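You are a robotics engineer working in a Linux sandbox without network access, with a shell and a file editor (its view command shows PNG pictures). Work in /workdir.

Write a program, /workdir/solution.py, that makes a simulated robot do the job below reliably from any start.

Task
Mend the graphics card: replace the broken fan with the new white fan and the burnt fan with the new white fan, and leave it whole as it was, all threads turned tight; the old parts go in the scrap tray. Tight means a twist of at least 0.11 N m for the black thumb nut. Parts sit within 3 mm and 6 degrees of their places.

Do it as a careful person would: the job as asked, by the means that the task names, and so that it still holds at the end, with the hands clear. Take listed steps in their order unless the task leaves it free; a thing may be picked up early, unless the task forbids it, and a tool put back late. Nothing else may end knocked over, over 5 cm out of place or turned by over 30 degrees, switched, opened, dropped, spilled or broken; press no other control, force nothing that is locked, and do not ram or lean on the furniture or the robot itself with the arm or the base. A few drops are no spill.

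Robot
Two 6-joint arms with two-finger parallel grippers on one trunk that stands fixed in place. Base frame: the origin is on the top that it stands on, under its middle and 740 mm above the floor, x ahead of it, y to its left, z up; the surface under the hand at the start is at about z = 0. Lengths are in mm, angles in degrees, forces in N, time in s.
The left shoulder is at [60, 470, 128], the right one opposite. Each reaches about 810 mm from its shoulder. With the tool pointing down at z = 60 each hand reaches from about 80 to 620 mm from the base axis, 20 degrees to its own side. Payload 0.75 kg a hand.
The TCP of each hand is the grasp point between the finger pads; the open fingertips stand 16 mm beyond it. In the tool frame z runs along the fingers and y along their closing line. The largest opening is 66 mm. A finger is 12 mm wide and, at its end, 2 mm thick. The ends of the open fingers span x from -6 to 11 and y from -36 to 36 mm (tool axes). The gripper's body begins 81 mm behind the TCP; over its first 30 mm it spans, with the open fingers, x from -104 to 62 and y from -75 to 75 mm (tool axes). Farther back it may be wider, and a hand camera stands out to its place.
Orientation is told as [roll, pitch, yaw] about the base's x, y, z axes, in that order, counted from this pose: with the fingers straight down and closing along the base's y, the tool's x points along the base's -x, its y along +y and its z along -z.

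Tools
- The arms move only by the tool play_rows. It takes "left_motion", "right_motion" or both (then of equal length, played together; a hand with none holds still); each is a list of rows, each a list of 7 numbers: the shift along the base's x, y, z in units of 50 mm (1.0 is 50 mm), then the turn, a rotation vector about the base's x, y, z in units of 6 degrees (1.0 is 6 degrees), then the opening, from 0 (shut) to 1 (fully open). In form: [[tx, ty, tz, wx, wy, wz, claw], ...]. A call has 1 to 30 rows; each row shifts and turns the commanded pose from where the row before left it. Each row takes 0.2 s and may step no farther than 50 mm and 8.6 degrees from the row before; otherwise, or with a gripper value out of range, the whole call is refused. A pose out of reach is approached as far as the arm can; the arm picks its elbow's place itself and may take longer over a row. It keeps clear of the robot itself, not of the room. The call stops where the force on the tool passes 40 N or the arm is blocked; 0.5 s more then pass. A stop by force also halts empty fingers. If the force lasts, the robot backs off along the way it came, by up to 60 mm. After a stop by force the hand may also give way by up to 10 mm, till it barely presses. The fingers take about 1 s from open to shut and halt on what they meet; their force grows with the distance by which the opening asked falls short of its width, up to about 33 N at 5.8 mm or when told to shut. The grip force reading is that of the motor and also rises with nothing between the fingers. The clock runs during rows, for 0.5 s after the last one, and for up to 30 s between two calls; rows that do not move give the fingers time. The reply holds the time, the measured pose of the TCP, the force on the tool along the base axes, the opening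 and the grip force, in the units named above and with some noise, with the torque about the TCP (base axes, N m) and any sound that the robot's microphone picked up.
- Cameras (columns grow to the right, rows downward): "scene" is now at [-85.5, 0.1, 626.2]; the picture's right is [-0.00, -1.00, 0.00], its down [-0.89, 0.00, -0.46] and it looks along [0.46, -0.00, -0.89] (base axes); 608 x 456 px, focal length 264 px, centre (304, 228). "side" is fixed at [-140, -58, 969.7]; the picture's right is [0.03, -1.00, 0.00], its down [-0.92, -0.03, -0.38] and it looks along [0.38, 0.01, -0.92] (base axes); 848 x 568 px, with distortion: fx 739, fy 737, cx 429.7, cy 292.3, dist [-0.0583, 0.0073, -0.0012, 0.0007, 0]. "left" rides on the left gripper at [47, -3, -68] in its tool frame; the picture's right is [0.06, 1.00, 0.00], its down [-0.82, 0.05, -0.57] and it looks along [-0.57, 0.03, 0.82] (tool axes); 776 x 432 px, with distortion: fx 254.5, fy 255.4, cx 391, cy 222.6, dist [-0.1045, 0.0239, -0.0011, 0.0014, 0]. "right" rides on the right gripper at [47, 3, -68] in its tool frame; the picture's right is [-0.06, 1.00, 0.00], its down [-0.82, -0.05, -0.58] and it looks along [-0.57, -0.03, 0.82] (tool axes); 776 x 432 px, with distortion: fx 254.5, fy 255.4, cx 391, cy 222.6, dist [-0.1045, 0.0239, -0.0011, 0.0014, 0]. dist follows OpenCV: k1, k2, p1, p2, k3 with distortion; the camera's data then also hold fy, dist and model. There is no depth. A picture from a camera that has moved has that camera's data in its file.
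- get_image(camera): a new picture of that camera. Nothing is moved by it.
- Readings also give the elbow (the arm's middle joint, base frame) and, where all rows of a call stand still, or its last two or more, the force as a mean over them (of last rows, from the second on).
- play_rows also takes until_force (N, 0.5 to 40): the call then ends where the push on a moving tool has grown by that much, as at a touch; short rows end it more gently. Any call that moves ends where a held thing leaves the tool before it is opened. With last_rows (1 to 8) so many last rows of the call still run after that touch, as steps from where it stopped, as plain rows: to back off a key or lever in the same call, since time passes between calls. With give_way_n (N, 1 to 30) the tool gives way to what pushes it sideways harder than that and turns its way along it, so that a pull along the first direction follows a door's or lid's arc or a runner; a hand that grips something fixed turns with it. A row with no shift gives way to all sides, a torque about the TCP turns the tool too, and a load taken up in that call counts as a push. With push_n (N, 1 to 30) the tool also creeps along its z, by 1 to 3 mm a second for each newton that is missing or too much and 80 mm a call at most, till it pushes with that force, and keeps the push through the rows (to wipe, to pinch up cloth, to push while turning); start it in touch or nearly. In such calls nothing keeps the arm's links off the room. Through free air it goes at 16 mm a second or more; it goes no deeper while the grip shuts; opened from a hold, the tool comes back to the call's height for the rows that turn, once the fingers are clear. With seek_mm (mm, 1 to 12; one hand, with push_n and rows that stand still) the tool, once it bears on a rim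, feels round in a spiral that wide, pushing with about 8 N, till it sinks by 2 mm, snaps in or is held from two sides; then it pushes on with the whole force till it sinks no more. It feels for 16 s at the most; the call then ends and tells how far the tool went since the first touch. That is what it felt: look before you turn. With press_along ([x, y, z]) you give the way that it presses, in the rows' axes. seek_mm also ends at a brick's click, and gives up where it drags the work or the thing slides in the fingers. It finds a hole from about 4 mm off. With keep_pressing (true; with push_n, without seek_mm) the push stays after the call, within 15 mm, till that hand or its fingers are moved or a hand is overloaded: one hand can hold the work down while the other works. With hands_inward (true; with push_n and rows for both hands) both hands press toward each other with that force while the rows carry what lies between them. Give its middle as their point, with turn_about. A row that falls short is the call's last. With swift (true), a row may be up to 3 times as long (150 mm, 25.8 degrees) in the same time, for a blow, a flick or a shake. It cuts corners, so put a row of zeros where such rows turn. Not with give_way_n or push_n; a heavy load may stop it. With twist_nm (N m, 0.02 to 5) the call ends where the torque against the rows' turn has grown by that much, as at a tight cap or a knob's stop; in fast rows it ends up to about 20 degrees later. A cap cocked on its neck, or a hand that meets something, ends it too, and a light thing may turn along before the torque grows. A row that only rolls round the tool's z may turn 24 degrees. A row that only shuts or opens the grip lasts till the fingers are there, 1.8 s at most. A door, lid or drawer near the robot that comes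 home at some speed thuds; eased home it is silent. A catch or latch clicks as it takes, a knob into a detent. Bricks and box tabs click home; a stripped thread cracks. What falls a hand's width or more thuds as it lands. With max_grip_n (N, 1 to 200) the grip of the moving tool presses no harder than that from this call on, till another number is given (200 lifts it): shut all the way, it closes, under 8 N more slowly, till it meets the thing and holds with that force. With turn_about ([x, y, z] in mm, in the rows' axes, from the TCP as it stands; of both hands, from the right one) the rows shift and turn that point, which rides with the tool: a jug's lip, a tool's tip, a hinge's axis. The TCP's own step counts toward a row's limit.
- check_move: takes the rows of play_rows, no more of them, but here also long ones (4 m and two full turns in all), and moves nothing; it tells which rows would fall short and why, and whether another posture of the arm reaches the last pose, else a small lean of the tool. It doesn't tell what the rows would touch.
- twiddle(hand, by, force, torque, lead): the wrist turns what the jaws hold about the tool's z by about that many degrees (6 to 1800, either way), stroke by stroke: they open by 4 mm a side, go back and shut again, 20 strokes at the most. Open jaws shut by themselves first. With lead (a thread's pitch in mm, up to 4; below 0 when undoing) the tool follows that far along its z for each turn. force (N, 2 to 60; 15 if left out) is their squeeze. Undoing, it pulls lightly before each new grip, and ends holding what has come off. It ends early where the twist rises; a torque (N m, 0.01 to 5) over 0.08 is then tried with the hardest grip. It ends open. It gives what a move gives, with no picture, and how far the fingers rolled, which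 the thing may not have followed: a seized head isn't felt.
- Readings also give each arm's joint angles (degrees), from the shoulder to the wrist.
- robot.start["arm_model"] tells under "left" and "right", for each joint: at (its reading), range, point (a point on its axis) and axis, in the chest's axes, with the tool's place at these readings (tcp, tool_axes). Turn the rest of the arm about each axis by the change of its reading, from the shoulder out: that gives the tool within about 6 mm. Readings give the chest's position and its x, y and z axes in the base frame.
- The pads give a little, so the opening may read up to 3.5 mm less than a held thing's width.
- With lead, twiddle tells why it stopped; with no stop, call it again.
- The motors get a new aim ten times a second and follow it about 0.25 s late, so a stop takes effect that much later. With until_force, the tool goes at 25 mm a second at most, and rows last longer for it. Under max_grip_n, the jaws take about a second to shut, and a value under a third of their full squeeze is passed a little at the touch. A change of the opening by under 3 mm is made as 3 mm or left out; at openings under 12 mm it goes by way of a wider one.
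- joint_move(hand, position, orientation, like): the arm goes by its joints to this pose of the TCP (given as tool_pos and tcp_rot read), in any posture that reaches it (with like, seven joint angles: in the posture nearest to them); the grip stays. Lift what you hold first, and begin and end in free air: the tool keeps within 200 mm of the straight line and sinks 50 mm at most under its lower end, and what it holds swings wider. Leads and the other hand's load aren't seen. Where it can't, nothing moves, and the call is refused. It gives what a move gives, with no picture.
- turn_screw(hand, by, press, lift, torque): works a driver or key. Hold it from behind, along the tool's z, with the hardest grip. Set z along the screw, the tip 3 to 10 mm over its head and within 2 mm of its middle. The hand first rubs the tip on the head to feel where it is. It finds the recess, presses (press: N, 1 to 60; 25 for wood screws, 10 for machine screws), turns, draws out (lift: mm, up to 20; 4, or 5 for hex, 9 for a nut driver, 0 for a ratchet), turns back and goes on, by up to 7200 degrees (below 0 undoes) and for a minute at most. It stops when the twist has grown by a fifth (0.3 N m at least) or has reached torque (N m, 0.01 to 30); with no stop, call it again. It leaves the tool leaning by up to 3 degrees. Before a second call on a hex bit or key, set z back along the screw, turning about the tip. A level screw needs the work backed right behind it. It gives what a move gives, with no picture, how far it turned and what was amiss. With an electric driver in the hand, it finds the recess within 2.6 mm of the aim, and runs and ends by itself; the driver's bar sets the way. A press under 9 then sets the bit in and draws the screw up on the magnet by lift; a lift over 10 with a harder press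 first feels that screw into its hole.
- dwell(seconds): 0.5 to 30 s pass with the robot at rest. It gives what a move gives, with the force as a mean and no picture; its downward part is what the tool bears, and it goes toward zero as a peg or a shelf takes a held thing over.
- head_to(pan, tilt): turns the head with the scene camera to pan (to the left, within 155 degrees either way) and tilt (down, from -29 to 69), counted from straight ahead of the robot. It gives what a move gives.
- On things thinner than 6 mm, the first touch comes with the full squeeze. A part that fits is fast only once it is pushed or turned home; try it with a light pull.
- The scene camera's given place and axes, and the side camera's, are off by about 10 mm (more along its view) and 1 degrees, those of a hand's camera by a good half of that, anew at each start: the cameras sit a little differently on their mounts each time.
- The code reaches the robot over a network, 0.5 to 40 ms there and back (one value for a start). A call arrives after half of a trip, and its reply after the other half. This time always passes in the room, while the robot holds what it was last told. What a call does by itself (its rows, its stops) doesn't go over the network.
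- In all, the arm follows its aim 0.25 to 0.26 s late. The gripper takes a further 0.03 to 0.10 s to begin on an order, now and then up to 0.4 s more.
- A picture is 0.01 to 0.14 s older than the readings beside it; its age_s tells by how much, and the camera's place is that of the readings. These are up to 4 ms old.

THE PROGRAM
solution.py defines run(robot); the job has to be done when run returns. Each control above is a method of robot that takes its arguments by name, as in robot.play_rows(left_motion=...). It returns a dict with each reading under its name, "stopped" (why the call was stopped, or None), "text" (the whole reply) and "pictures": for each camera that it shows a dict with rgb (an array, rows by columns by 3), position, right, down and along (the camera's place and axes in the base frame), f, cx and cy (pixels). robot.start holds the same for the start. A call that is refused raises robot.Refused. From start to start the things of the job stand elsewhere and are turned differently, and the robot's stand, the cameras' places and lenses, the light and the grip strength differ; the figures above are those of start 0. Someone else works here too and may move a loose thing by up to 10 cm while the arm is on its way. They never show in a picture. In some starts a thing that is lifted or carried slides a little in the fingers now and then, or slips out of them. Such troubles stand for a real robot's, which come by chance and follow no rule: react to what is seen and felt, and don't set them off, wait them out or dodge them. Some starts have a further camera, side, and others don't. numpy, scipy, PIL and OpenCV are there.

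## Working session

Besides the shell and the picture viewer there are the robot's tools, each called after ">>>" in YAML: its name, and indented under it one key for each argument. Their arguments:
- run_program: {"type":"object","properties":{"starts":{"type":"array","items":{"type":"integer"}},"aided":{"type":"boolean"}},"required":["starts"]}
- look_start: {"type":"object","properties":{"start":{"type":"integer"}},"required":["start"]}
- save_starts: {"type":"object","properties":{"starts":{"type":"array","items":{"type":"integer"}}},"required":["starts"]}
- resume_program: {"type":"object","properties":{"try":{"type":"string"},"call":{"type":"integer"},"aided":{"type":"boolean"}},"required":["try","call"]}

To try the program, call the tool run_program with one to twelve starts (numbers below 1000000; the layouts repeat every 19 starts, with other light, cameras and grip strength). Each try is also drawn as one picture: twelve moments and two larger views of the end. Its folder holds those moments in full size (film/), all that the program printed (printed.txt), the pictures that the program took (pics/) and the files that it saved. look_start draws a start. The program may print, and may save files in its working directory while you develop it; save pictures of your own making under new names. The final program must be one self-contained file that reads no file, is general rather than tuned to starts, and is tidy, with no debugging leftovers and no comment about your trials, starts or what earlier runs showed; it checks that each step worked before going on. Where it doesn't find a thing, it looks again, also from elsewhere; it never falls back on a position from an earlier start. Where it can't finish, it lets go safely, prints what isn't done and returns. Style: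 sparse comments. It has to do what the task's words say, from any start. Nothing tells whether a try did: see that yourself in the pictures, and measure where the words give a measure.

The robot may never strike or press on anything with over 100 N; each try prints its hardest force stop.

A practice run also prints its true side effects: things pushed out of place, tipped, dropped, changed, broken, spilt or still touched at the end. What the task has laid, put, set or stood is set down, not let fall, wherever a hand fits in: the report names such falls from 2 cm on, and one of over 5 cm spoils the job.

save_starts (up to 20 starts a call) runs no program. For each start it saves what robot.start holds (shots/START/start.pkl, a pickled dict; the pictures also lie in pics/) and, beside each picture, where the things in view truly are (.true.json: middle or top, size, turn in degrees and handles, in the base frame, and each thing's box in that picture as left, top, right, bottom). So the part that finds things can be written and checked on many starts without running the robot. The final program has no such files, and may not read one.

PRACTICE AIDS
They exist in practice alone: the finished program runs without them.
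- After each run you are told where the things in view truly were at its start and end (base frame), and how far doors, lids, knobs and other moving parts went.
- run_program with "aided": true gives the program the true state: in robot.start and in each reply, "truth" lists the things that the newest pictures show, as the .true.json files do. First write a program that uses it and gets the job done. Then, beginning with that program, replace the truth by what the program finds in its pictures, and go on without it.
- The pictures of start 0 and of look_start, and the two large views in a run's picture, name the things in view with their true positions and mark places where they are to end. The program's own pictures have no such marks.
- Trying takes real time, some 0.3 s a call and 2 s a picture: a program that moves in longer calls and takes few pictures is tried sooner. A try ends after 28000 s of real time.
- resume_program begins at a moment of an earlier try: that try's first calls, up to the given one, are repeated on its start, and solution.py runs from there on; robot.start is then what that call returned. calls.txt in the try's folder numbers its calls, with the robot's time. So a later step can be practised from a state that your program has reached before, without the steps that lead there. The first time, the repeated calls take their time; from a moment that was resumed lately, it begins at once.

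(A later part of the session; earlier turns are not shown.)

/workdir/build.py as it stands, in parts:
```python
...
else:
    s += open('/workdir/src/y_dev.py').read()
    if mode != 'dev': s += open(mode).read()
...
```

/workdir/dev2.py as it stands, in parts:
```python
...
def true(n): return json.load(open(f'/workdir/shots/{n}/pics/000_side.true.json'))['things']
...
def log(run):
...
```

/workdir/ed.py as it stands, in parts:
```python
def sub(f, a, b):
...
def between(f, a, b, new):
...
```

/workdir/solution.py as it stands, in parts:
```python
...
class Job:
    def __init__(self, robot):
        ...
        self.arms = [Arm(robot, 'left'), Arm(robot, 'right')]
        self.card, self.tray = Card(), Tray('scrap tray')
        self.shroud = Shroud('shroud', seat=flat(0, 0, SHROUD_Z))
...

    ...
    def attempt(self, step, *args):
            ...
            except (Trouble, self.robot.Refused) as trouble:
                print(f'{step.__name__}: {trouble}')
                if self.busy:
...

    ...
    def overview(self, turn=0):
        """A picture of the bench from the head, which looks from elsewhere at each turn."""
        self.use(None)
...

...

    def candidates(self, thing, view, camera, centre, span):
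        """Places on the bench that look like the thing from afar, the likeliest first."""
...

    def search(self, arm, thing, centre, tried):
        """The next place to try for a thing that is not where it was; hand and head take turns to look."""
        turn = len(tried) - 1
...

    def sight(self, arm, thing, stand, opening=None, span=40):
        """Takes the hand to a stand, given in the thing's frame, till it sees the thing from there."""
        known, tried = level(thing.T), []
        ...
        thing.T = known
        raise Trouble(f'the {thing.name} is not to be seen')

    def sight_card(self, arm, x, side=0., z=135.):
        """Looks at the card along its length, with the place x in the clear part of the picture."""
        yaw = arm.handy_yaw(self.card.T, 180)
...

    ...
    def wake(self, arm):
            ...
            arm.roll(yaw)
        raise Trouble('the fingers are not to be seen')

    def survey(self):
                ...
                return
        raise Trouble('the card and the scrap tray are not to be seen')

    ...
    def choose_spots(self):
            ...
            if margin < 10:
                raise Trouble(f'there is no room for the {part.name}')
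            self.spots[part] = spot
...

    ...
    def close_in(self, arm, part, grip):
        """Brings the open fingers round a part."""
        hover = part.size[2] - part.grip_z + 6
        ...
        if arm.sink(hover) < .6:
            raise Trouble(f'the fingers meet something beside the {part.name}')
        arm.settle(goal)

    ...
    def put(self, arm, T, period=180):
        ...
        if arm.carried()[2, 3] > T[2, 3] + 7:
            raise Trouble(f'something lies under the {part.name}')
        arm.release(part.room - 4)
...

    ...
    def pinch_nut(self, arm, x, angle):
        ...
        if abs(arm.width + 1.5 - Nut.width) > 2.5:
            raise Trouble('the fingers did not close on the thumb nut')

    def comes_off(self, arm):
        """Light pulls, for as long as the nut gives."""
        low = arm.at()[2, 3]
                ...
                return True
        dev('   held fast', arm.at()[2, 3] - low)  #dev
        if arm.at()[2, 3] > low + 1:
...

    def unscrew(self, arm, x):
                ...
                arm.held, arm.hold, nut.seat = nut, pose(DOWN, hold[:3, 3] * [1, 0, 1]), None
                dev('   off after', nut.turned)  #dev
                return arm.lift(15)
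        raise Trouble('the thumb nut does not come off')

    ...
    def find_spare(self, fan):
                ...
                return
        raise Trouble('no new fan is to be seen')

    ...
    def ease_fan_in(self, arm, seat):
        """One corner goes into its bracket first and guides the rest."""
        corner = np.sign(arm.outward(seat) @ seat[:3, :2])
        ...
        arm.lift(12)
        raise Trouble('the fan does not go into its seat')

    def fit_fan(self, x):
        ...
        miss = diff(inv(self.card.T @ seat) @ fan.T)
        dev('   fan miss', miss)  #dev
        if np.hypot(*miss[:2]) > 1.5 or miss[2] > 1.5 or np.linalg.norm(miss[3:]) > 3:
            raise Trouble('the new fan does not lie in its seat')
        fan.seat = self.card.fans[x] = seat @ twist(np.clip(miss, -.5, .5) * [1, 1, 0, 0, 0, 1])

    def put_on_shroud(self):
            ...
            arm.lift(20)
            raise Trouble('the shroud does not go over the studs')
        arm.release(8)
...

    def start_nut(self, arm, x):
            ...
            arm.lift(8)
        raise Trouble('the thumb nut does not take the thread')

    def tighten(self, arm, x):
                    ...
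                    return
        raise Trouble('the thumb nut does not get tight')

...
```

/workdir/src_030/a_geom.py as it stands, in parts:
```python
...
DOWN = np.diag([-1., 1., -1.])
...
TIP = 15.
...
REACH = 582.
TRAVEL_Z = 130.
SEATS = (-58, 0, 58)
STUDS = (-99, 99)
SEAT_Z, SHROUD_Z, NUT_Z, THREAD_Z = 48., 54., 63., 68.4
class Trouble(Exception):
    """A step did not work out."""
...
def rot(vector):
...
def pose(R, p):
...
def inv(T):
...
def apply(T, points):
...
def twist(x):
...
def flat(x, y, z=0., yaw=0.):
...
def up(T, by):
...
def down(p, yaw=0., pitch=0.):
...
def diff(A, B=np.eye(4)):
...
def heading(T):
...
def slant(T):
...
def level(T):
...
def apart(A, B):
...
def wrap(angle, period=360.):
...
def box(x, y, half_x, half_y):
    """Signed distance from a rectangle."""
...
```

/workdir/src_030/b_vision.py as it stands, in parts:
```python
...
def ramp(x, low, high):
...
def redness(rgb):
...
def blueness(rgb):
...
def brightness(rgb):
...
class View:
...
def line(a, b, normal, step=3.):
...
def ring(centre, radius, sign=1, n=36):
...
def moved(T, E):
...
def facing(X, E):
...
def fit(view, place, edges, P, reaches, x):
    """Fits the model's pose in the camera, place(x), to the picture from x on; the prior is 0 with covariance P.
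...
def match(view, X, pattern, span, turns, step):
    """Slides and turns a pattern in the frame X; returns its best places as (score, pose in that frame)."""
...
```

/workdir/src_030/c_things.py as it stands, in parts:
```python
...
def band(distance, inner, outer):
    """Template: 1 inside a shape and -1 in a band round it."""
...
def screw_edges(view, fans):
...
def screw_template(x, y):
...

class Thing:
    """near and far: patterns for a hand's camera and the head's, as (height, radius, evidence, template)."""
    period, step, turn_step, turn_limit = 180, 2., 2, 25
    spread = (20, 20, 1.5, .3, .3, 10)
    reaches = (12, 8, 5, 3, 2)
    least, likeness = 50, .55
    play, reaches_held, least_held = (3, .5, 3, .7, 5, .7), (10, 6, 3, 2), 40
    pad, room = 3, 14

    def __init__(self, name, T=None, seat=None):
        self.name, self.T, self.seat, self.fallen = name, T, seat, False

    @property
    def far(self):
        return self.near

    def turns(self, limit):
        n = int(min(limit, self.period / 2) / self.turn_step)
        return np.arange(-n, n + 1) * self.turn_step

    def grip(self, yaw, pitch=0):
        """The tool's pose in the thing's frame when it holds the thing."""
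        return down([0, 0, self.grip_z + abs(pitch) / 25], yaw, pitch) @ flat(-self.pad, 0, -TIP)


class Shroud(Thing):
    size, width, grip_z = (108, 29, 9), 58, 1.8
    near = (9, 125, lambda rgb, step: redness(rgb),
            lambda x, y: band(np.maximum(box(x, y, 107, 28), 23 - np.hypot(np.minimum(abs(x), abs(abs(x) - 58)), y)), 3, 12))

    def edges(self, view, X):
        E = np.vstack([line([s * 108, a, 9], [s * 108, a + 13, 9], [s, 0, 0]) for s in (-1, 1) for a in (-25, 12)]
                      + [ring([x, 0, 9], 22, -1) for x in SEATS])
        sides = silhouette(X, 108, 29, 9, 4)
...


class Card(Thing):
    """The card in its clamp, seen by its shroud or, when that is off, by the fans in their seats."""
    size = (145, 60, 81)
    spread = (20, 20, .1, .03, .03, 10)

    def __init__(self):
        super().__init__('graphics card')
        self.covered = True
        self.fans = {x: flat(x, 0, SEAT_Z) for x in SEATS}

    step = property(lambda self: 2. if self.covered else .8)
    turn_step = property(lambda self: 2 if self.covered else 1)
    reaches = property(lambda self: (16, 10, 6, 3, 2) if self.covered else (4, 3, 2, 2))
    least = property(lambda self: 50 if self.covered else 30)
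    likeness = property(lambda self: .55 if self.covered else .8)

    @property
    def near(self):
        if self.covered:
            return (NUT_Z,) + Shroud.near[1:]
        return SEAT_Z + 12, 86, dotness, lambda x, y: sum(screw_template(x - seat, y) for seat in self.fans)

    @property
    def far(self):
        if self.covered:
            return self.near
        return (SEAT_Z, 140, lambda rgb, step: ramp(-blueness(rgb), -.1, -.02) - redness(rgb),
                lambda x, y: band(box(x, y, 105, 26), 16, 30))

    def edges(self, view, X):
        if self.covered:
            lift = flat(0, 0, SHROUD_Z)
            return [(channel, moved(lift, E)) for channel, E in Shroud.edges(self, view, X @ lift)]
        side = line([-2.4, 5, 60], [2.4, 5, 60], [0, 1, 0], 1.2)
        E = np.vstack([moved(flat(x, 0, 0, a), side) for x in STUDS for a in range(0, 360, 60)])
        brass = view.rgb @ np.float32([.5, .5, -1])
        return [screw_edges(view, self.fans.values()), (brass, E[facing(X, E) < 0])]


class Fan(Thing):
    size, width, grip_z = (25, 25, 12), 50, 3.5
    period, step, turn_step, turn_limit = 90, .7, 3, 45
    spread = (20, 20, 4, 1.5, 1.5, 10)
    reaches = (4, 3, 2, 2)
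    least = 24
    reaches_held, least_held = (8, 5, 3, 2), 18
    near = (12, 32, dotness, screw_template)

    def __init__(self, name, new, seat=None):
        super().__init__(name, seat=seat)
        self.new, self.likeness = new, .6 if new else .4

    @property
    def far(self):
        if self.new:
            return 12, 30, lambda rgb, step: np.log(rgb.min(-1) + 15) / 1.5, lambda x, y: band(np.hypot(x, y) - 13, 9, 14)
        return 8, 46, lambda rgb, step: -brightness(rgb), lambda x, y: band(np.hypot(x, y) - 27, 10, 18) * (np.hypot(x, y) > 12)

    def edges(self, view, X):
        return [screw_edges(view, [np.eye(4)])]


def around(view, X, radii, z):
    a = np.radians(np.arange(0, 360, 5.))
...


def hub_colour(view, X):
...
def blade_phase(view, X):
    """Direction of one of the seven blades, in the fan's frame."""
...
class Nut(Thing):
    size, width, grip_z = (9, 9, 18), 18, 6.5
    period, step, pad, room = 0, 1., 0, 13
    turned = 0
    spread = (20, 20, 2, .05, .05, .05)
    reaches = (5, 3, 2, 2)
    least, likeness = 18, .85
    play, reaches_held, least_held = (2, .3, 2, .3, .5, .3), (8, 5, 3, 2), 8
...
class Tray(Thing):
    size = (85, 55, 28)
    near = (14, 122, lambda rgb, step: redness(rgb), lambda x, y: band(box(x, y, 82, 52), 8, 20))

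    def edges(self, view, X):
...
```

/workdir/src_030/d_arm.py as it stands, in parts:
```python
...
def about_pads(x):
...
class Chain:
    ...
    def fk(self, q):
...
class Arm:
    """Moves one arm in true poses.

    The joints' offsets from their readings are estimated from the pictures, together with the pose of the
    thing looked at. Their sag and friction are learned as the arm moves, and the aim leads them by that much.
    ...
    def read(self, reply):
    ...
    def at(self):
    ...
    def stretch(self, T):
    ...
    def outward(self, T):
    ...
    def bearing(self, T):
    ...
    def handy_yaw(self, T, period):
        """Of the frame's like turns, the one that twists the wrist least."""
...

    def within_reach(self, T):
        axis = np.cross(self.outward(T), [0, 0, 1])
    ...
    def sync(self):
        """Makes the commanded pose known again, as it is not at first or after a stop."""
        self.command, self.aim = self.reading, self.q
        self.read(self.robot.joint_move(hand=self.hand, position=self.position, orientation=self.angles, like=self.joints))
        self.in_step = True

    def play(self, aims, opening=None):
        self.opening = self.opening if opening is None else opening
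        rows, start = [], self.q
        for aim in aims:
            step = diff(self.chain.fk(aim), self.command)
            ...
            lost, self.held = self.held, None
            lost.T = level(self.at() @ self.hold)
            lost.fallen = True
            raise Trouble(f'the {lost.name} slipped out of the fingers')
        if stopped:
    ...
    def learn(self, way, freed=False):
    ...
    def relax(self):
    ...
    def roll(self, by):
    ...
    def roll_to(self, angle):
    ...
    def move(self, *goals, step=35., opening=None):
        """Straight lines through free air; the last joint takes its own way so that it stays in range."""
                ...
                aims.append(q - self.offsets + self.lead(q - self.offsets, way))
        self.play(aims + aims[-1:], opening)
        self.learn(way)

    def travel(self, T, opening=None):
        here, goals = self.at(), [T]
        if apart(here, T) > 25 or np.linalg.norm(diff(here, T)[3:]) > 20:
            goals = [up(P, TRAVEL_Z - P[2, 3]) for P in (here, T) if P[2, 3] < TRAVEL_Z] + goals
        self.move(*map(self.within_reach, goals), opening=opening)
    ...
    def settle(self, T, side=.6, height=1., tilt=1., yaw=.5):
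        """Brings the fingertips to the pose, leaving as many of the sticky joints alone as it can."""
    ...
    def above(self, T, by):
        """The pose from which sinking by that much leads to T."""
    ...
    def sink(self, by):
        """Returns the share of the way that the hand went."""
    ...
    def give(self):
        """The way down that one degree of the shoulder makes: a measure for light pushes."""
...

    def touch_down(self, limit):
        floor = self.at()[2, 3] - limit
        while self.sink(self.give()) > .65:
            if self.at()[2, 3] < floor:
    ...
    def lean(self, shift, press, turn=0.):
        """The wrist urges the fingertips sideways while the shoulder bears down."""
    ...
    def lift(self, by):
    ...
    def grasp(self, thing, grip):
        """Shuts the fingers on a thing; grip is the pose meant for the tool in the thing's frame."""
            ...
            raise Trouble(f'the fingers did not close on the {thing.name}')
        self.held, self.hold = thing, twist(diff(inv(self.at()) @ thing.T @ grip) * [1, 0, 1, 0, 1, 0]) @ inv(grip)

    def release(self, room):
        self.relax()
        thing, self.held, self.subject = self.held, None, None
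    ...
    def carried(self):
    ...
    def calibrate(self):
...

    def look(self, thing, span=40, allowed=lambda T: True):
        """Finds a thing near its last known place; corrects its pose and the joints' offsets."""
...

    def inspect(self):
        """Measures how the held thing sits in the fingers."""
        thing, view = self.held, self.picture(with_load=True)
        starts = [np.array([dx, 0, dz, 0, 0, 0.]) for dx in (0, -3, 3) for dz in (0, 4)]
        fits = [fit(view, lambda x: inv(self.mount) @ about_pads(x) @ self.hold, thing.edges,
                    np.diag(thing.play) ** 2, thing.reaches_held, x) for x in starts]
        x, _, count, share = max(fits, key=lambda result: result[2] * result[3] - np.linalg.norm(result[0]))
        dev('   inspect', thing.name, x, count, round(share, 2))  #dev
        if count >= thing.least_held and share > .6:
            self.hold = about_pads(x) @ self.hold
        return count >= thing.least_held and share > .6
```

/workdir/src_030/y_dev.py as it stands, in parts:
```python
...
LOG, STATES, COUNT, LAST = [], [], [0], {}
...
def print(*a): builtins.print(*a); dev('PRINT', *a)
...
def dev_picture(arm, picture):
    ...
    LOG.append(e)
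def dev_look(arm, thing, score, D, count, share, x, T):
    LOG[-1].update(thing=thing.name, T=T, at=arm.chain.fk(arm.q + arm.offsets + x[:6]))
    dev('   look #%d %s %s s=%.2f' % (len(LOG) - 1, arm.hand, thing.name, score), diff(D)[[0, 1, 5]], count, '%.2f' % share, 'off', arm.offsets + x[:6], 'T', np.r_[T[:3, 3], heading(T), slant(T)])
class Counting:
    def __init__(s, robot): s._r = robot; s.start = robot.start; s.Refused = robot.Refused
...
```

```bash
cd /workdir && cat > /tmp/e1.py <<'E'
exec(open('/workdir/ed.py').read())
# things
between('c_things.py', 'class Thing:', 'class Shroud(Thing):', '''class Thing:
    """near and far: patterns for a hand's camera and the head's, as (height, radius, evidence, template).

    home is a part's pose in the card's frame, and like_turn the angle between its possible grips.
    """
    period, like_turn, step, turn_step, turn_limit = 180, 180, 2., 2, 25
    spread, fallen_spread = (20, 20, 1.5, .3, .3, 10), (20, 20, 6, 8, 8, 10)
    starts, reaches = [(0, 0)], (12, 8, 5, 3, 2)
    least, likeness = 50, .55
    play, reaches_held, least_held = (3, .5, 3, .7, 5, .7), (10, 6, 3, 2), 40
    pad, room = 3, 14

    def __init__(self, name, home=None):
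        self.name, self.home, self.seated = name, home, home is not None
        self.T, self.fallen = None, False

    @property
    def far(self):
        return self.near

    def turns(self, limit):
        n = int(min(limit, self.period / 2) / self.turn_step)
        return np.arange(-n, n + 1) * self.turn_step

    def grip(self, yaw, pitch=0):
        """The tool's pose in the thing's frame when it holds the thing."""
        return down([0, 0, self.grip_z + abs(pitch) / 25], yaw, pitch) @ flat(-self.pad, 0, -TIP)

    def lose(self, T):
        self.T, self.seated, self.fallen = flat(*T[:2, 3], 0, heading(T)), False, True


''')
between('c_things.py', 'class Card(Thing):', 'class Fan(Thing):', '')
between('c_things.py', 'class Fan(Thing):', 'def around(', '''class Fan(Thing):
    size, width, grip_z = (25, 25, 12), 50, 3.5
    period, like_turn, step, turn_step, turn_limit = 90, 90, .7, 3, 45
    spread = (20, 20, 4, 1.5, 1.5, 10)
    reaches = (4, 3, 2, 2)
    least = 24
    reaches_held, least_held = (8, 5, 3, 2), 18
    near = (12, 32, dotness, screw_template)
    white = True
    likeness = property(lambda self: .6 if self.white else .4)

    @property
    def far(self):
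        if self.white:
            return 12, 30, lambda rgb, step: np.log(rgb.min(-1) + 15) / 1.5, lambda x, y: band(np.hypot(x, y) - 13, 9, 14)
        return 8, 46, lambda rgb, step: -brightness(rgb), lambda x, y: band(np.hypot(x, y) - 27, 10, 18) * (np.hypot(x, y) > 12)

    def edges(self, view, X):
        return [screw_edges(view, [np.eye(4)])]


''')
sub('c_things.py', '''    period, step, pad, room = 0, 1., 0, 13
    turned = 0
    spread = (20, 20, 2, .05, .05, .05)
    reaches = (5, 3, 2, 2)
''', '''    period, like_turn, step, pad, room = 0, 15, 1., 0, 13
    turned = 0
    spread, fallen_spread = (20, 20, 2, .05, .05, .05), (20, 20, 8, .05, .05, .05)
    starts, reaches = [(0, 0), *ring(0, 4.5, n=6)[:, :2]], (5, 3, 2, 2)
''')
sub('c_things.py', '''    size = (85, 55, 28)
''', '''    size = (85, 55, 28)
    reaches = (24, 12, 8, 5, 3, 2)
''')
s = open('/workdir/src/c_things.py').read()
s = s.rstrip('\n') + '''


class Card(Thing):
    """The card in its clamp, seen by its shroud or, when that is off, by the fans in their seats."""
    size = (145, 60, 81)
    spread = (20, 20, .1, .03, .03, 10)

    def __init__(self):
        super().__init__('graphics card')
        self.shroud = Shroud('shroud', flat(0, 0, SHROUD_Z))
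        self.nuts = [Nut('thumb nut', flat(x, 0, NUT_Z)) for x in STUDS]
        self.fans = [Fan('fan', flat(x, 0, SEAT_Z)) for x in SEATS]

    parts = property(lambda self: [self.shroud, *self.nuts, *self.fans])
    seats = property(lambda self: [fan.home for fan in self.fans if fan.seated])
    covered = property(lambda self: self.shroud.seated)
    step = property(lambda self: 2. if self.covered else .8)
    turn_step = property(lambda self: 2 if self.covered else 1)
    reaches = property(lambda self: (16, 10, 6, 3, 2) if self.covered else (4, 3, 2, 2))
    least = property(lambda self: 40 if self.covered else 30)
    likeness = property(lambda self: .55 if self.covered else .8)

    @property
    def near(self):
        if self.covered:
            return (NUT_Z,) + Shroud.near[1:]
        return SEAT_Z + 12, 86, dotness, lambda x, y: sum(screw_template(x - seat[0, 3], y) for seat in self.seats)

    @property
    def far(self):
        if self.covered:
            return self.near
        return (SEAT_Z, 140, lambda rgb, step: ramp(-blueness(rgb), -.1, -.02) - redness(rgb),
                lambda x, y: band(box(x, y, 105, 26), 16, 30))

    def edges(self, view, X):
        if self.covered:
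            return [(channel, moved(self.shroud.home, E)) for channel, E in self.shroud.edges(view, X @ self.shroud.home)]
        side = line([-2.4, 5, 60], [2.4, 5, 60], [0, 1, 0], 1.2)
        E = np.vstack([moved(flat(x, 0, 0, a), side) for x in STUDS for a in range(0, 360, 60)])
        brass = view.rgb @ np.float32([.5, .5, -1])
        return [screw_edges(view, self.seats), (brass, E[facing(X, E) < 0])]


'''
open('/workdir/src/c_things.py', 'w').write(s)

# arm
sub('d_arm.py', '''    def within_reach(self, T):''', '''    def cramp(self, T):
        """How much too near the gripper's body comes to the arm's own foot or to the trunk."""
        x, y, _ = apply(inv(T), [[*self.shoulder[:2], T[2, 3] + 95], [0, 0, T[2, 3] + 95]]).T
        return max(0, *[100, 40] - np.hypot(np.maximum(abs(x + 21) - 83, 0), np.maximum(abs(y) - 75, 0)))

    def within_reach(self, T):''')
sub('d_arm.py', '''        """Makes the commanded pose known again, as it is not at first or after a stop."""
''', '''        """Makes the commanded pose known again, as it is not at first, after a stop or after falling short."""
''')
sub('d_arm.py', '''        self.in_step = True

''', '''        self.in_step = True
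        self.drag_P[:, 0, 0] += .15 ** 2

''')
sub('d_arm.py', '''        rows, start = [], self.q
''', '''        rows, start, here = [], self.q, self.at()
''')
sub('d_arm.py', '''            lost.T = level(self.at() @ self.hold)
            lost.fallen = True
''', '''            lost.lose((self.at() if stopped else here) @ self.hold)
            self.subject = None
''')
sub('d_arm.py', '''        self.play(aims + aims[-1:], opening)
        self.learn(way)
''', '''        self.play(aims + aims[-1:], opening)
        if (abs(self.aim - self.q)[:5] > [2, 3, 3, 1, 1]).any():
            dev('   FELL SHORT', self.aim - self.q)  #dev
            self.sync()
        else:
            self.learn(way)
''')
sub('d_arm.py', '''    def touch_down(self, limit):
        floor = self.at()[2, 3] - limit
        while self.sink(self.give()) > .65:''', '''    def touch_down(self, limit, share=.65):
        floor = self.at()[2, 3] - limit
        while self.sink(self.give()) > share:''')
sub('d_arm.py', '''@ inv(grip)

''', '''@ inv(grip)
        thing.seated = thing.fallen = False

''')
between('d_arm.py', '    def look(self, thing', '\n\n\0' if 0 else '    def inspect(self):', '''    def refine(self, thing, T, start):
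        """Fits the thing and the joints' offsets to the picture; returns merit, pose, offsets and covariance."""
        way = abs(self.q - self.q_seen)[:5].max()
        drift = np.r_[np.array([.06, .06, .06, .15, .15]) + .01 * way, .05 + .001 * way, .1, .1, 0, 0, 0, .02]
        x, P = np.r_[np.zeros(6), diff(inv(thing.T) @ T)], self.P + np.diag(drift ** 2)
        if thing is self.subject and np.hypot(*x[6:8]) < 8 and abs(x[11]) < 5:
            T = thing.T
        else:
            spread = thing.fallen_spread if thing.fallen else thing.spread
            T, x, P = level(T), np.zeros(12), linalg.block_diag(P[:6, :6], np.diag(spread) ** 2)
        x[6:8] += start

        def place(x):
            return inv(self.chain.fk(self.q + self.offsets + x[:6]) @ self.mount) @ T @ twist(x[6:])

        x, P, count, share = fit(self.view, place, thing.edges, P, thing.reaches, x)
        doubt = np.trace(np.linalg.inv(np.linalg.inv(P)[6:, 6:])[:2, :2]) ** .5
        FITS.append((count, round(share, 2), round(float(doubt), 1)))  #dev
        sound = count >= thing.least and share > .7 and doubt < 2.5 + 6 * thing.fallen
        return count * share * sound, T @ twist(x[6:]), self.offsets + x[:6], P

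    def look(self, thing, span=40, allowed=lambda T: True):
        """Finds a thing near its last known place, at any height if it fell; corrects its pose and the joints' offsets."""
        self.view, places, limit = self.picture(), [thing.T], thing.turn_limit
        if thing.fallen and thing is not self.subject:
            places, span, limit = [flat(*thing.T[:2, 3], z, heading(thing.T)) for z in range(0, 76, 12)], span + 30, 90
        found = [(score, T @ D) for T in places
                 for score, D in match(self.view, self.seen(T), thing.near, span, thing.turns(limit), thing.step)]
        found = sorted((item for item in found if item[0] > .45 and allowed(item[1])), key=lambda item: -item[0])
        fits = [self.refine(thing, T, start) for _, T in found[:2 + len(places)] for start in thing.starts]
        fits = [result for result in fits if result[0] and allowed(result[1])]
        dev_look(self, thing, found, fits)  #dev
        if fits:
            _, thing.T, self.offsets, self.P = max(fits, key=lambda result: result[0])
            self.subject, self.q_seen = thing, self.q
        return bool(fits)

''')
s = open('/workdir/src/d_arm.py').read()
s = s[:s.index('    def inspect(self):')] + '''    def inspect(self):
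        """Measures how the held thing sits in the fingers, where it may have slid or swung."""
        thing, view = self.held, self.picture(with_load=True)

        def fit_from(hold, start):
            x, _, count, share = fit(view, lambda x: inv(self.mount) @ about_pads(x) @ hold, thing.edges,
                                     np.diag(thing.play) ** 2, thing.reaches_held, np.array(start, float))
            FITS.append((count * share - np.linalg.norm(x), count, round(share, 2), x))  #dev
            return (count * share - np.linalg.norm(x)) * (count >= thing.least_held and share > .6), about_pads(x) @ hold

        for swings in ([0], [-12, 12, -24, 24, -36, 36]):
            fits = [fit_from(about_pads([0, 0, 0, 0, swing, 0]) @ self.hold, [dx, 0, dz, 0, 0, 0])
                    for swing in swings for dx in (0, -3, 3) for dz in (0, 4)]
            merit, hold = max(fits, key=lambda result: result[0])
            dev('   inspect', thing.name, swings, *max(FITS, key=lambda f: f[0])[1:]); FITS.clear()  #dev
            if merit > 0:
                self.hold = hold
                return


'''
open('/workdir/src/d_arm.py', 'w').write(s)
between('y_dev.py', 'def dev_look(', 'class Counting', '''FITS = []
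def dev_look(arm, thing, found, fits):
    info = sorted(FITS, key=lambda f: -f[0] * f[1])[:2]; FITS.clear()
    head = ('   look #%d %s %s' % (len(LOG) - 1, arm.hand, thing.name), [(round(float(s), 2), diff(inv(thing.T) @ T)[[0, 1, 2, 5]].round(0).tolist()) for s, T in found[:2]], info)
    if not fits: return dev('   NOT SEEN', *head)
    _, T, off, _ = max(fits, key=lambda r: r[0])
    LOG[-1].update(thing=thing.name, T=T, at=arm.chain.fk(arm.q + off))
    dev(*head, 'off', off.round(1), 'T', np.r_[T[:3, 3], heading(T), slant(T)].round(1))
''')
E
python3 /tmp/e1.py
cat > src/e_job.py <<'E'
# ---------------------------------------------------------------- the job

class Job:
    def __init__(self, robot):
        self.robot = robot
        self.arms = [Arm(robot, 'left'), Arm(robot, 'right')]
        self.card, self.tray = Card(), Tray('scrap tray')
        self.old, self.new, self.spots = {}, {}, {}
        self.busy = self.card_from_head = None

    # Moving about

    def park(self, arm):
        arm.travel(down([300, np.sign(arm.shoulder[1]) * 440, 240]))

    def use(self, arm):
        if self.busy and self.busy is not arm:
            self.park(self.busy)
        self.busy = arm
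        return arm

    def nearest(self, T):
        return min(self.arms, key=lambda arm: np.linalg.norm(T[:3, 3] - arm.shoulder))

    def home_of(self, part):
        return level(self.card.T) @ part.home

    def place_of(self, thing):
        return self.home_of(thing) if thing.seated else level(thing.T)

    def near_end(self, arm):
        return -np.sign(arm.outward(self.card.T) @ self.card.T[:3, 0])

    def free_side(self):
        return 1 if self.card.T[0, 3] < 200 else -1

    # Finding things

    def overview(self, turn=0):
        """A picture of the bench from the head, which looks from elsewhere at each turn."""
        self.use(None)
        if turn % 4 == 3 and 'side' in self.robot.start['pictures']:
            return View(self.robot.get_image(camera='side')['pictures']['side'])
        self.robot.head_to(pan=(0, 20, -20, 0)[turn % 4], tilt=(63, 60, 60, 68)[turn % 4])
        picture = self.robot.get_image(camera='scene')['pictures']['scene']
        dev_picture(None, picture)  #dev
        return View(picture)

    def others(self, thing):
        return [other for other in (self.tray, *self.card.parts) if other is not thing and (other.seated or other.T is not None)]

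    def lookalikes(self, thing):
        """Where things are known to be that could be taken for this one."""
        if thing is self.card:
            return []
        kinds = (Tray, Shroud) if isinstance(thing, (Tray, Shroud)) else type(thing)
        return [self.place_of(other) for other in self.others(thing) if isinstance(other, kinds)]

    def candidates(self, thing, view, camera, centre, span):
        """Places that look like the thing from afar, the likeliest first."""
        step = max(1.5, min(4, thing.size[1] / 10))
        found = match(view, inv(camera) @ centre, thing.far, span, thing.turns(50), step)
        dev('   candidates', thing.name, [(round(float(s), 2), (centre @ D)[:2, 3].round().tolist()) for s, D in found[:5]])  #dev
        found = [(score - apart(D, np.eye(4)) / 1500, centre @ D) for score, D in found if score > thing.likeness]
        return [T for _, T in sorted(found, key=lambda item: -item[0])
                if -120 < T[0, 3] < 420 and not printed(view, inv(camera) @ T)
                and all(apart(T, other) > 1.6 * thing.size[1] for other in self.lookalikes(thing))]

    def search(self, arm, thing, centre, tried):
        """The next place to try for a thing that is not where it was; hand and head take turns to look."""
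        turn = len(tried) - 1
        if turn % 2:
            view = self.overview(turn // 2)
            found = self.candidates(thing, view, view.T, centre, 130 + 70 * turn * thing.fallen)
        else:
            self.use(arm).travel(down([*centre[:2, 3], 250], arm.bearing(centre) + 15 * turn * arm.clockwise))
            found = self.candidates(thing, arm.picture(), arm.at() @ arm.mount, centre, 130)
        return next((T for T in found if all(apart(T, P) > 20 for P in tried)), centre)

    def sight(self, arm, thing, stand, opening=None, close=False):
        """Takes the hand to a stand, given in the thing's frame, till it sees the thing from there."""
        def unclaimed(T):
            return all(np.linalg.norm((T - other)[:3, 3]) > 10 for other in self.lookalikes(thing))

        known, tried = level(thing.T), []
        for _ in range(10):
            self.use(arm).travel(up(level(thing.T) @ stand, 5 * len(tried)), opening)
            if arm.look(thing, 12 if close else 40, unclaimed):
                known = level(thing.T)
                if apart(arm.at(), known @ stand) < 15:
                    return
            elif close or len(tried) > 5:
                break
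            else:
                tried.append(thing.T)
                thing.T, arm.subject = self.search(arm, thing, known, tried), None
        thing.T, arm.subject = known, None
        raise Trouble(f'the {thing.name} is not to be seen')

    def sight_card(self, arm, x, side=0., z=135.):
        """Looks at the card along its length, with the place x in the clear part of the picture."""
        yaw = arm.handy_yaw(self.card.T, 180)
        self.sight(arm, self.card, flat(x, side, 0, yaw) @ down([12, 0, z]), None if arm.held else 1)

    def sight_stud(self, arm, nut):
        for z in (150, 115):
            self.sight_card(arm, np.sign(nut.home[0, 3]) * 72, z=z)

    def sight_tray(self, arm):
        """From short of the tray and beside it, so that its near end shows past the load."""
        over = level(self.tray.T) @ flat(0, 60 * -np.sign(self.tray.T[0, 1]), 0, arm.handy_yaw(self.tray.T, 180))
        back = 50 + .5 * max(0, arm.stretch(over @ down([0, 0, 150])) - REACH)
        self.sight(arm, self.tray, inv(level(self.tray.T)) @ over @ down([-back, 0, 150]))

    # Getting ready

    def wake(self, arm):
        arm.sync()
        arm.move(arm.within_reach(up(arm.at(), 20)), opening=1)
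        self.park(arm)
        for yaw in (30, -30, 60):
            if arm.calibrate():
                return
            arm.roll(yaw)
        raise Trouble('the fingers are not to be seen')

    def survey(self):
        for turn in range(4):
            view = self.overview(turn)
            for thing in (self.card, self.tray):
                thing.T = next(iter(self.candidates(thing, view, view.T, flat(200, 0, 0, -90), 560)), None)
                if thing.T is None:
                    break
            else:
                self.card_from_head = self.card.T
                return
        raise Trouble('the card and the scrap tray are not to be seen')

    def study_card(self):
        """Views from several places tell each arm's joint offsets; the hubs' colours tell the bad fans."""
        hubs = dict.fromkeys(self.card.fans, 0)
        for arm in sorted(self.arms, key=lambda arm: arm is self.nearest(self.home_of(self.card.nuts[0]))):
            for x, z in ((20, 200), (-30, 135), (90, 135), (50, 130)):
                self.sight_card(arm, x * self.near_end(arm), z=z)
            for fan in hubs:
                hubs[fan] += hub_colour(arm.view, arm.seen(self.home_of(fan)))
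        burnt = min(hubs, key=lambda fan: hubs[fan].sum())
        broken = min(set(hubs) - {burnt}, key=lambda fan: blueness(hubs[fan]))
        dev('   hubs', list(hubs.values()), broken.home[0, 3], burnt.home[0, 3])  #dev
        self.old = {'broken': broken, 'burnt': burnt}
        for kind, fan in self.old.items():
            fan.name, fan.white = f'{kind} fan', False

    def spot_for(self, part, arm):
        """A clear place on the bench within the arm's easy reach, kept for the part."""
        if part in self.spots:
            return self.spots[part]
        view, source = self.overview(), self.home_of(part)
        x, y = np.meshgrid(np.arange(-120, 420, 4.), np.arange(-560, 560, 4.), indexing='ij')
        rgb, seen = view.read(inv(view.T) @ flat(*(self.card_from_head - self.card.T)[:2, 3]), x, y, 0)
        blue = blueness(cv2.GaussianBlur(rgb, (0, 0), .7))
        clear = seen & (blue > .4 * np.percentile(blue, 70))
        for thing, T in [(self.card, self.card.T), *self.spots.items()]:
            clear &= box(*np.moveaxis(apply(inv(T), np.stack([x, y, 0 * x], -1))[..., :2], -1, 0), *thing.size[:2]) > 0
        room = 4 * ndimage.distance_transform_edt(np.pad(clear, 1))[1:-1, 1:-1]
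        reach = x - arm.shoulder[0] + 1j * (y - arm.shoulder[1])
        awkward = np.max([0 * x, 220 - abs(reach), abs(reach) - 470, 150 - np.hypot(x, y), x - self.card.T[0, 3]], 0)
        cost = awkward + np.hypot(x - source[0, 3], y - source[1, 3]) / 25
        options = []
        for yaw in range(-90, 90, 10):
            along = rot([0, 0, yaw])[:2, 0] * (part.size[0] - part.size[1]) / 4
            margin = np.min([ndimage.shift(room, s * along, order=1) for s in np.linspace(-1, 1, 7)], 0) - part.size[1]
            merit = np.minimum(margin, 45) - cost - abs(wrap(yaw - np.angle(reach, True), 180)) / 30
            i = np.unravel_index(merit.argmax(), merit.shape)
            options.append((merit[i], margin[i], flat(x[i], y[i], 0, yaw)))
        _, margin, spot = max(options, key=lambda option: option[0])
        dev('   spot', part.name, arm.hand, round(margin), spot[:2, 3], round(heading(spot)))  #dev
        if margin < 10:
            raise Trouble(f'there is no room for the {part.name}')
        return self.spots.setdefault(part, spot)

    def arm_for(self, part):
        return self.nearest(self.home_of(part))

    def make_room(self):
        for part in (self.card.shroud, *self.card.nuts):
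            self.spot_for(part, self.arm_for(part))

    # Picking up and setting down

    def turned_for(self, arm, part, grip, target):
        """The like turn of the target at which the fingers close across it, with the wrist least twisted."""
        yaw = round(heading(grip) / part.like_turn) * part.like_turn
        return target @ flat(0, 0, 0, arm.handy_yaw(target, 180 if part.period else 1) - yaw)

    def blocked(self, part, tool):
        """Whether the open fingers would come down on something else."""
        tips = apply(tool, [[x, y * (part.width + part.room + 6) / 2, TIP] for x in (-5, 3, 11) for y in (-1, 1)])

        def inside(T, half_x, half_y, top):
            x, y, z = apply(inv(T), tips).T
            return (box(x, y, half_x, half_y) < 0) & (z < top)

        hit = inside(self.card.T, 145, 60, 10) | inside(self.card.T, 112, 27, SEAT_Z)
        for other in self.others(part):
            hollow = inside(self.tray.T, 76, 46, 28) & (other is self.tray)
            hit |= inside(self.place_of(other), *other.size) & ~hollow
        return hit.any()

    def plan(self, part, target, arms, same_way):
        """The arm and the grip that suit both the part's place and its target."""
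        source, options = self.place_of(part), []
        for arm, yaw in itertools.product(arms, range(0, 360, part.like_turn)):
            goal = self.turned_for(arm, part, part.grip(yaw), target)
            pitch = next((pitch for pitch in sorted(range(-40, 41), key=abs)
                          if all(arm.stretch(up(T @ part.grip(yaw, pitch), 12)) < REACH for T in (source, goal))), None)
            grip = part.grip(yaw, pitch or 0)
            cost = (500 if pitch is None else abs(pitch)) + abs(wrap(heading(source @ grip) - arm.bearing(source))) / 10
            cost += 3 * arm.cramp(source @ grip) + 200 * self.blocked(part, source @ grip)
            options.append((cost + 50 * (same_way and not np.allclose(goal, target)), arm, grip))
        dev('   plan', [(round(c), a.hand, round(heading(g)), round(slant(g))) for c, a, g in sorted(options, key=lambda o: o[0])[:3]])  #dev
        return min(options, key=lambda option: option[0])[1:]

    def come_over(self, arm, part):
        if part.seated:
            return self.sight_card(arm, np.clip(part.home[0, 3], -72, 72) if self.card.covered else 0)
        yaw = arm.handy_yaw(part.T, part.period or 1)
        self.sight(arm, part, flat(0, 0, 0, yaw) @ down([10, 0, 115 + 20 * part.fallen]), 1)
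        if part in self.card.nuts and apart(part.T, self.home_of(part)) < 5:
            part.seated, part.fallen = True, False
            raise Trouble('the thumb nut is on its stud')
        if part in self.new.values():
            turns = [part.T @ flat(0, 0, 0, angle) for angle in (0, 90, 180, -90)]
            part.T, arm.subject = min(turns, key=lambda T: abs(blade_phase(arm.view, arm.seen(T)))), None

    def close_in(self, arm, part, grip):
        """Brings the open fingers round a part."""
        hover, opening = part.size[2] - part.grip_z + 6, min(1, (part.width + part.room) / 66)
        stand = up(grip, hover + 12)
        if part.seated:
            self.sight(arm, self.card, part.home @ stand, opening, close=True)
            part.T = self.home_of(part)
        else:
            self.sight(arm, part, stand, opening, close=True)
        goal = (part.T if slant(part.T) > 5 else level(part.T)) @ grip
        arm.settle(arm.above(goal, hover), side=1, height=2)
        if arm.sink(hover) < .6:
            raise Trouble(f'the fingers meet something beside the {part.name}')
        arm.settle(goal)

    def fetch(self, part, target, arms, same_way=False):
        """Picks a part up unless it is held already; returns the arm that holds it."""
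        if self.busy and self.busy.held is part:
            return self.busy
        for arm in self.arms:
            if arm.held is part:
                return self.use(arm)
        arm, _ = self.plan(part, target, arms, False)
        self.come_over(arm, part)
        _, grip = self.plan(part, target, [arm], same_way)
        self.close_in(arm, part, grip)
        arm.grasp(part, grip)
        arm.lift(20)
        return arm

    def put(self, arm, target):
        part = arm.held
        T = self.turned_for(arm, part, inv(arm.hold), target)
        self.use(arm).travel(up(T @ inv(arm.hold), 50))
        arm.inspect()
        arm.move(arm.above(arm.within_reach(T @ inv(arm.hold)), 10), step=12)
        arm.touch_down(25)
        dev('   put', part.name, diff(arm.carried(), T))  #dev
        if arm.carried()[2, 3] > T[2, 3] + 7:
            self.spots.pop(part, None)
            raise Trouble(f'something lies under the {part.name}')
        arm.release(part.room - 4)
        part.T = flat(*part.T[:2, 3], T[2, 3], heading(part.T))
        arm.lift(20)

    def set_aside(self, arm):
        self.put(arm, self.spot_for(arm.held, arm))

    def height_over(self, arm, T):
        miss = diff(inv(T) @ arm.carried())
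        dev('   over', miss)  #dev
        return miss[2]

    # The nuts

    def on_nut(self, arm, nut):
        return down(apply(self.home_of(nut), [0, 0, 12.5 + TIP]), heading(arm.at()))

    def reach_nut(self, arm, nut, angle):
        self.sight_stud(arm, nut)
        arm.move(up(self.on_nut(arm, nut), 20), opening=.45)
        arm.roll_to(angle)
        arm.settle(arm.above(self.on_nut(arm, nut), 12), side=1, height=2)
        arm.sink(12)

    def follow_nut(self, arm, nut):
        """The shut fingers are centred on the nut, which tells where its stud is."""
        across = level(arm.at())[:3, 1]
        miss = (apply(arm.at(), [0, 0, TIP - 3]) - self.home_of(nut)[:3, 3]) @ across
        dev('   follow', round(miss, 2))  #dev
        self.card.T, arm.subject = flat(*.7 * miss * across) @ self.card.T, None

    def pinch_nut(self, arm, nut, angle):
        if not arm.opening:
            self.follow_nut(arm, nut)
            arm.relax()
            arm.grip(.45)
        arm.roll_to(angle)
        arm.settle(self.on_nut(arm, nut))
        arm.grip(0)
        if arm.width < 10:
            nut.lose(self.home_of(nut))
        if abs(arm.width + 1.5 - nut.width) > 2.5:
            raise Trouble('the fingers did not close on the thumb nut')
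        self.follow_nut(arm, nut)

    def comes_off(self, arm):
        """Light pulls, for as long as the nut gives."""
        low = arm.at()[2, 3]
        while arm.sink(-5.5) > .12:
            if arm.at()[2, 3] > low + 4.5:
                return True
        dev('   held fast', round(arm.at()[2, 3] - low, 2))  #dev
        if arm.at()[2, 3] > low + 1:
            arm.touch_down(8)
        arm.relax()
        return False

    def unscrew(self, arm, nut):
        self.reach_nut(arm, nut, 150)
        for _ in range(14):
            self.pinch_nut(arm, nut, 150)
            hold = inv(arm.at()) @ up(self.home_of(nut), THREAD_Z - NUT_Z - .4)
            if nut.turned > 1200:
                arm.sink(-1)
            arm.roll(-300)
            nut.turned += 300
            if nut.turned > 1500 and self.comes_off(arm):
                arm.held, arm.hold, nut.seated = nut, pose(DOWN, hold[:3, 3] * [1, 0, 1]), False
                nut.T = arm.carried()
                dev('   off after', nut.turned)  #dev
                return arm.lift(15)
        raise Trouble('the thumb nut does not come off')

    def take_off_nut(self, nut):
        arm = self.arm_for(nut)
        if nut.seated:
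            self.unscrew(arm, nut)
        if arm.held or nut.fallen:
            self.set_aside(self.fetch(nut, self.spot_for(nut, arm), [arm]))

    def start_nut(self, arm, nut):
        """Sets the nut on its stud, feeling for it in a spiral, and gives it its first turn."""
        nut.turned = 0
        self.sight_stud(arm, nut)
        start = flat(*apply(self.home_of(nut), [0, 0, THREAD_Z - NUT_Z]), heading(arm.carried()))
        arm.move(up(start @ inv(arm.hold), 14))
        arm.inspect()
        if slant(arm.hold) > 4:
            self.set_aside(arm)
            raise Trouble('the thumb nut sat askew in the fingers')
        for k in range(9):
            aim = flat(*rot([0, 0, 137 * k])[0] * .65 * np.sqrt(k)) @ start
            arm.settle(arm.above(aim @ inv(arm.hold), 6.5), side=.5, yaw=2)
            self.height_over(arm, start)  #dev
            arm.touch_down(14)
            if self.height_over(arm, start) < 1.8:
                self.card.T = flat(*.6 * (arm.carried() - start)[:2, 3]) @ self.card.T
                arm.roll_to(160)
                if not self.comes_off(arm):
                    arm.held, nut.seated, nut.turned = None, True, 150
                    return
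            arm.lift(8)
        raise Trouble('the thumb nut does not take the thread')

    def tighten(self, arm, nut):
        """Whole strokes at first, then short steps with the twist read after each; the wrist's friction is taken off."""
        twists, firm = [], 0
        for _ in range(12):
            self.pinch_nut(arm, nut, -150)
            stroke, extra = 0, .1 * firm
            while stroke < 285:
                by = 300 if nut.turned < 1400 else 4 if extra > .08 else 10 if nut.turned > 2000 else 20
                arm.roll(by)
                stroke, nut.turned = stroke + by, nut.turned + by
                twists.append(arm.torque)
                extra = arm.torque - min(np.median(twists), .14)
                firm = firm + 1 if extra > .12 else 0
                if extra > .07: dev('   twist', nut.turned, round(extra, 2), round(np.median(twists), 2))  #dev
                if firm > 4 or firm > 1 and extra > .2:
                    return
        raise Trouble('the thumb nut does not get tight')

    def put_on_nut(self, nut):
        arm = self.arm_for(nut)
        if nut.seated:
            self.reach_nut(arm, nut, -150)
        else:
            self.start_nut(self.fetch(nut, self.home_of(nut), [arm]), nut)
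        self.tighten(arm, nut)
        arm.relax()
        arm.grip(.45)
        arm.lift(20)

    # The shroud

    def take_off_shroud(self):
        shroud = self.card.shroud
        arm = self.arm_for(shroud)
        if shroud.seated or shroud.fallen or arm.held:
            self.set_aside(self.fetch(shroud, self.spot_for(shroud, arm), [arm]))

    def ease_shroud_on(self, arm, seat):
        arm.move(up(seat @ inv(arm.hold), 32))
        arm.inspect()
        arm.settle(arm.above(seat @ inv(arm.hold), 19), tilt=.6, yaw=.2)
        self.height_over(arm, seat)  #dev
        arm.sink(9)
        for x, y, turn in ((1, 0, 0), (-1, 0, 0), (0, 1, 0), (0, -1, 0), (0, 0, .6), (0, 0, -.6), (0, 0, 0)):
            arm.touch_down(25, share=.2)
            if self.height_over(arm, seat) < 2:
                return
            arm.lean(seat[:3, :2] @ [2 * x, 2 * y], 3, turn)
        if self.height_over(arm, seat) > 3:
            arm.relax()
            arm.lift(20)
            raise Trouble('the shroud does not go over the studs')

    def put_on_shroud(self):
        shroud = self.card.shroud
        arm = self.fetch(shroud, self.home_of(shroud), [self.arm_for(shroud)], same_way=True)
        for x in (-40, 40, 0):
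            self.sight_card(arm, x, 95 * self.free_side(), 110)
        self.ease_shroud_on(arm, self.turned_for(arm, shroud, inv(arm.hold), self.home_of(shroud)))
        arm.release(8)
        shroud.seated = True
        arm.lift(20)

    # The fans

    def scrap_fan(self, kind):
        fan = self.old[kind]
        slot = flat(38 * np.sign(sum(fan.home[0, 3] - other.home[0, 3] for other in self.old.values())), 0, 4)
        arm = self.fetch(fan, level(self.tray.T) @ slot, self.arms)
        self.sight_tray(arm)
        self.put(arm, level(self.tray.T) @ slot)
        self.sight_tray(arm)
        x, y, _ = apply(inv(self.tray.T), fan.T[:3, 3])
        dev('   in tray', round(x, 1), round(y, 1))  #dev
        if box(x, y, 60, 30) > 0:
            fan.lose(fan.T)
            raise Trouble(f'the {fan.name} is not in the scrap tray')

    def find_spare(self, home):
        fan = Fan('new fan')
        for turn in range(4):
            view = self.overview(turn)
            found = self.candidates(fan, view, view.T, flat(220, 0, 4, -90), 600)
            found = [T for T in found if box(*apply(inv(self.card.T), T[:3, 3])[:2], *self.card.size[:2]) > 0]
            if found:
                fan.home, fan.T = home, max(found[:2 - len(self.new)], key=lambda T: apart(T, self.card.T))
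                self.card.fans.append(fan)
                return fan
        raise Trouble('no new fan is to be seen')

    def ease_fan_in(self, arm, seat):
        """One corner goes into its bracket first and guides the rest."""
        corner = np.sign(arm.outward(seat) @ seat[:3, :2])
        tilted = seat @ twist([*-corner, 7.5, -2 * corner[1], 2 * corner[0], 0])
        arm.travel(up(tilted @ inv(arm.hold), 15))
        arm.inspect()
        arm.settle(tilted @ inv(arm.hold), height=1.2, tilt=.6, yaw=.3)
        arm.sink(self.height_over(arm, seat) - 2.5)
        way = seat[:3, :2] @ corner
        arm.lean(3 * way, 2.5)
        for turn in (0, 0, 1, -1):
            arm.lean(1.5 * way, 4, turn)
            if self.height_over(arm, seat) < 2.4:
                return
        if self.height_over(arm, seat) > 4.2:
            arm.relax()
            arm.lift(12)
            raise Trouble('the fan does not go into its seat')

    def check_fan(self, arm, fan):
        x = fan.home[0, 3]
        self.sight_card(arm, x if x * self.near_end(arm) > 0 else x / 3, z=125)
        fan.T = seat = self.home_of(fan)
        seen = arm.look(fan, 12)
        miss = diff(inv(seat) @ fan.T)
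        dev('   fan miss', seen, miss)  #dev
        if not seen or np.hypot(*miss[:2]) > 2 or miss[2] > 2.5 or np.linalg.norm(miss[3:]) > 3:
            raise Trouble('the new fan does not lie in its seat')
        fan.home = fan.home @ twist(np.clip(miss, -.5, .5) * [1, 1, 0, 0, 0, 1])

    def fit_fan(self, kind):
        if kind not in self.new:
            self.new[kind] = self.find_spare(self.old[kind].home)
        fan = self.new[kind]
        arm = self.fetch(fan, self.home_of(fan), self.arms, same_way=True)
        self.sight_card(arm, -fan.home[0, 3] / 4, 70 * self.free_side(), 135)
        self.sight_card(arm, 0, 62 * self.free_side(), 110)
        self.ease_fan_in(arm, self.turned_for(arm, fan, inv(arm.hold), self.home_of(fan)))
        arm.release(12)
        fan.fallen = True
        arm.lift(20)
        self.check_fan(arm, fan)
        fan.seated, fan.fallen = True, False

    # The whole job

    def back_off(self, arm, regrip):
        if not arm.held and arm.opening < .1:
            arm.grip(min(1, (arm.width + 14) / 66))
        arm.move(arm.within_reach(up(arm.at(), max(TRAVEL_Z - arm.at()[2, 3], 5))), step=10)
        if not arm.in_step:
            arm.sync()
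        if arm.held and regrip:
            self.set_aside(arm)

    def attempt(self, step, *args):
        """Tries a step till it works; after every other failure a held part is set down for a new grip."""
        troubles = Trouble, self.robot.Refused, np.linalg.LinAlgError
        for failures in range(1, 9):
            try:
                dev('STEP', step.__name__, *[getattr(a, 'name', a) for a in args if not isinstance(a, Arm)], 't', max(a.r['time_s'] for a in self.arms))  #dev
                dev_state(self, step.__name__, args)  #dev
                step(*args)
                return True
            except troubles as trouble:
                print(f'{step.__name__}: {trouble}')
            if self.busy:
                with contextlib.suppress(*troubles):
                    self.back_off(self.busy, regrip=failures % 2 == 0)
        return False

    def leave(self):
        for arm in self.arms:
            if arm.held:
                self.set_aside(arm)
        self.use(None)

    def steps(self):
        nuts = list(zip(('first', 'second'), self.card.nuts))
        yield from ((f'get the {arm.hand} arm ready', self.wake, arm) for arm in self.arms)
        yield 'find the card and the scrap tray', self.survey
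        yield 'find the bad fans', self.study_card
        yield 'find room for the parts', self.make_room
        yield from ((f'take off the {which} thumb nut', self.take_off_nut, nut) for which, nut in nuts)
        yield 'take off the shroud', self.take_off_shroud
        for kind in ('broken', 'burnt'):
            yield f'put the {kind} fan in the scrap tray', self.scrap_fan, kind
            yield f'fit a new fan for the {kind} one', self.fit_fan, kind
        yield 'put the shroud back', self.put_on_shroud
        yield from ((f'screw the {which} thumb nut tight', self.put_on_nut, nut) for which, nut in nuts)

    def mend(self):
        steps = list(self.steps())
        steps = dev_skip(self, steps)  #dev
        while steps and self.attempt(*steps[0][1:]):
            steps.pop(0)
        self.attempt(self.leave)
        print('Not done: ' + '; '.join(step[0] for step in steps) if steps else 'The graphics card is mended.')


def run(robot):
    Job(robot).mend()
E
cat >> src/y_dev.py <<'E'
SKIP = []
def dev_skip(job, steps):
    if not SKIP: return steps
    name, args = SKIP
    return steps[[(s[1].__name__, s[2:]) for s in steps].index((name, tuple(args))):]
def dev_resume(robot, run_name, call):
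    job, name, args = dev_load(robot, run_name, call)
    SKIP[:] = name, args
    return job
E
cat > t4.py <<'E'
exec(open('dev2.py').read())
def dev(*a): pass
f = Fan('n'); o = Fan('o'); o.white = False
for n in range(19):
    S = start(n); v = View(S['pictures']['scene']); tr = true(n)
    leaf = [t for t in tr if 'leaflet' in t['name']][0]
    out = []
    for thing in (f, o, Nut('nut'), Shroud('s'), Tray('t')):
        c = flat(200, 0, 0, -90)
        step = max(1.5, min(4, thing.size[1] / 10))
        for s, D in match(v, inv(v.T) @ c, thing.far, 560, thing.turns(50), step):
            T = c @ D
            if s > thing.likeness and -120 < T[0, 3] < 420:
                a, rgb, seen = around(v, inv(v.T) @ T, [50, 70, 90], 0)
                w = (rgb.min(-1) > 165).mean()
                x, y, _ = apply(inv(flat(*leaf['centre'][:2], 0, leaf['yaw'])), T[:3, 3])
                on = abs(x) < 230 and y > -110
                if on or w > .15: out.append('%s%s %.2f (%d,%d) w%.2f' % ('L:' if on else '', thing.name, s, *T[:2, 3], w))
    print(n, np.percentile(v.rgb.min(-1), [50, 90, 97]), out)
E
python3 t4.py
```

```text
0 [ 67. 166. 177.] ['o 0.81 (-97,-422) w0.42', 'L:o 0.40 (417,20) w0.07']
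1 [ 79. 190. 204.] ['o 0.89 (-119,-462) w0.50', 'o 0.53 (-64,-460) w0.16', 'o 0.44 (-82,-12) w0.16']
2 [ 67. 182. 199.] ['o 0.78 (-82,-407) w0.46', 'o 0.74 (-85,467) w0.49', 'o 0.53 (-34,-405) w0.19', 'o 0.51 (-47,29) w0.25']
3 [ 85. 223. 229.] ['o 0.93 (-114,-442) w0.52', 'o 0.71 (-62,-440) w0.25', 'o 0.49 (-75,27) w0.25']
4 [ 69. 193. 206.] ['o 0.98 (-97,-437) w0.50', 'o 0.72 (-42,-432) w0.17', 'L:o 0.61 (395,-59) w0.50', 'L:o 0.59 (387,15) w0.59', 'L:o 0.57 (390,160) w0.69', 'L:o 0.54 (377,90) w0.63', 'o 0.53 (-82,9) w0.20']
5 [ 84. 197. 205.] ['o 0.81 (-104,-425) w0.50', 'L:o 0.64 (345,-7) w0.52', 'L:o 0.61 (370,65) w0.63', 'o 0.55 (-54,-422) w0.19', 'L:o 0.51 (387,135) w0.61', 'o 0.44 (-60,29) w0.16']Traceback (most recent call last):
  File "/workdir/t4.py", line 6, in <module>
    leaf = [t for t in tr if 'leaflet' in t['name']][0]
           ~~~~~~~~~~~~~~~~~~~~~~~~~~~~~~~~~~~~~~~~~^^^
IndexError: list index out of range
```

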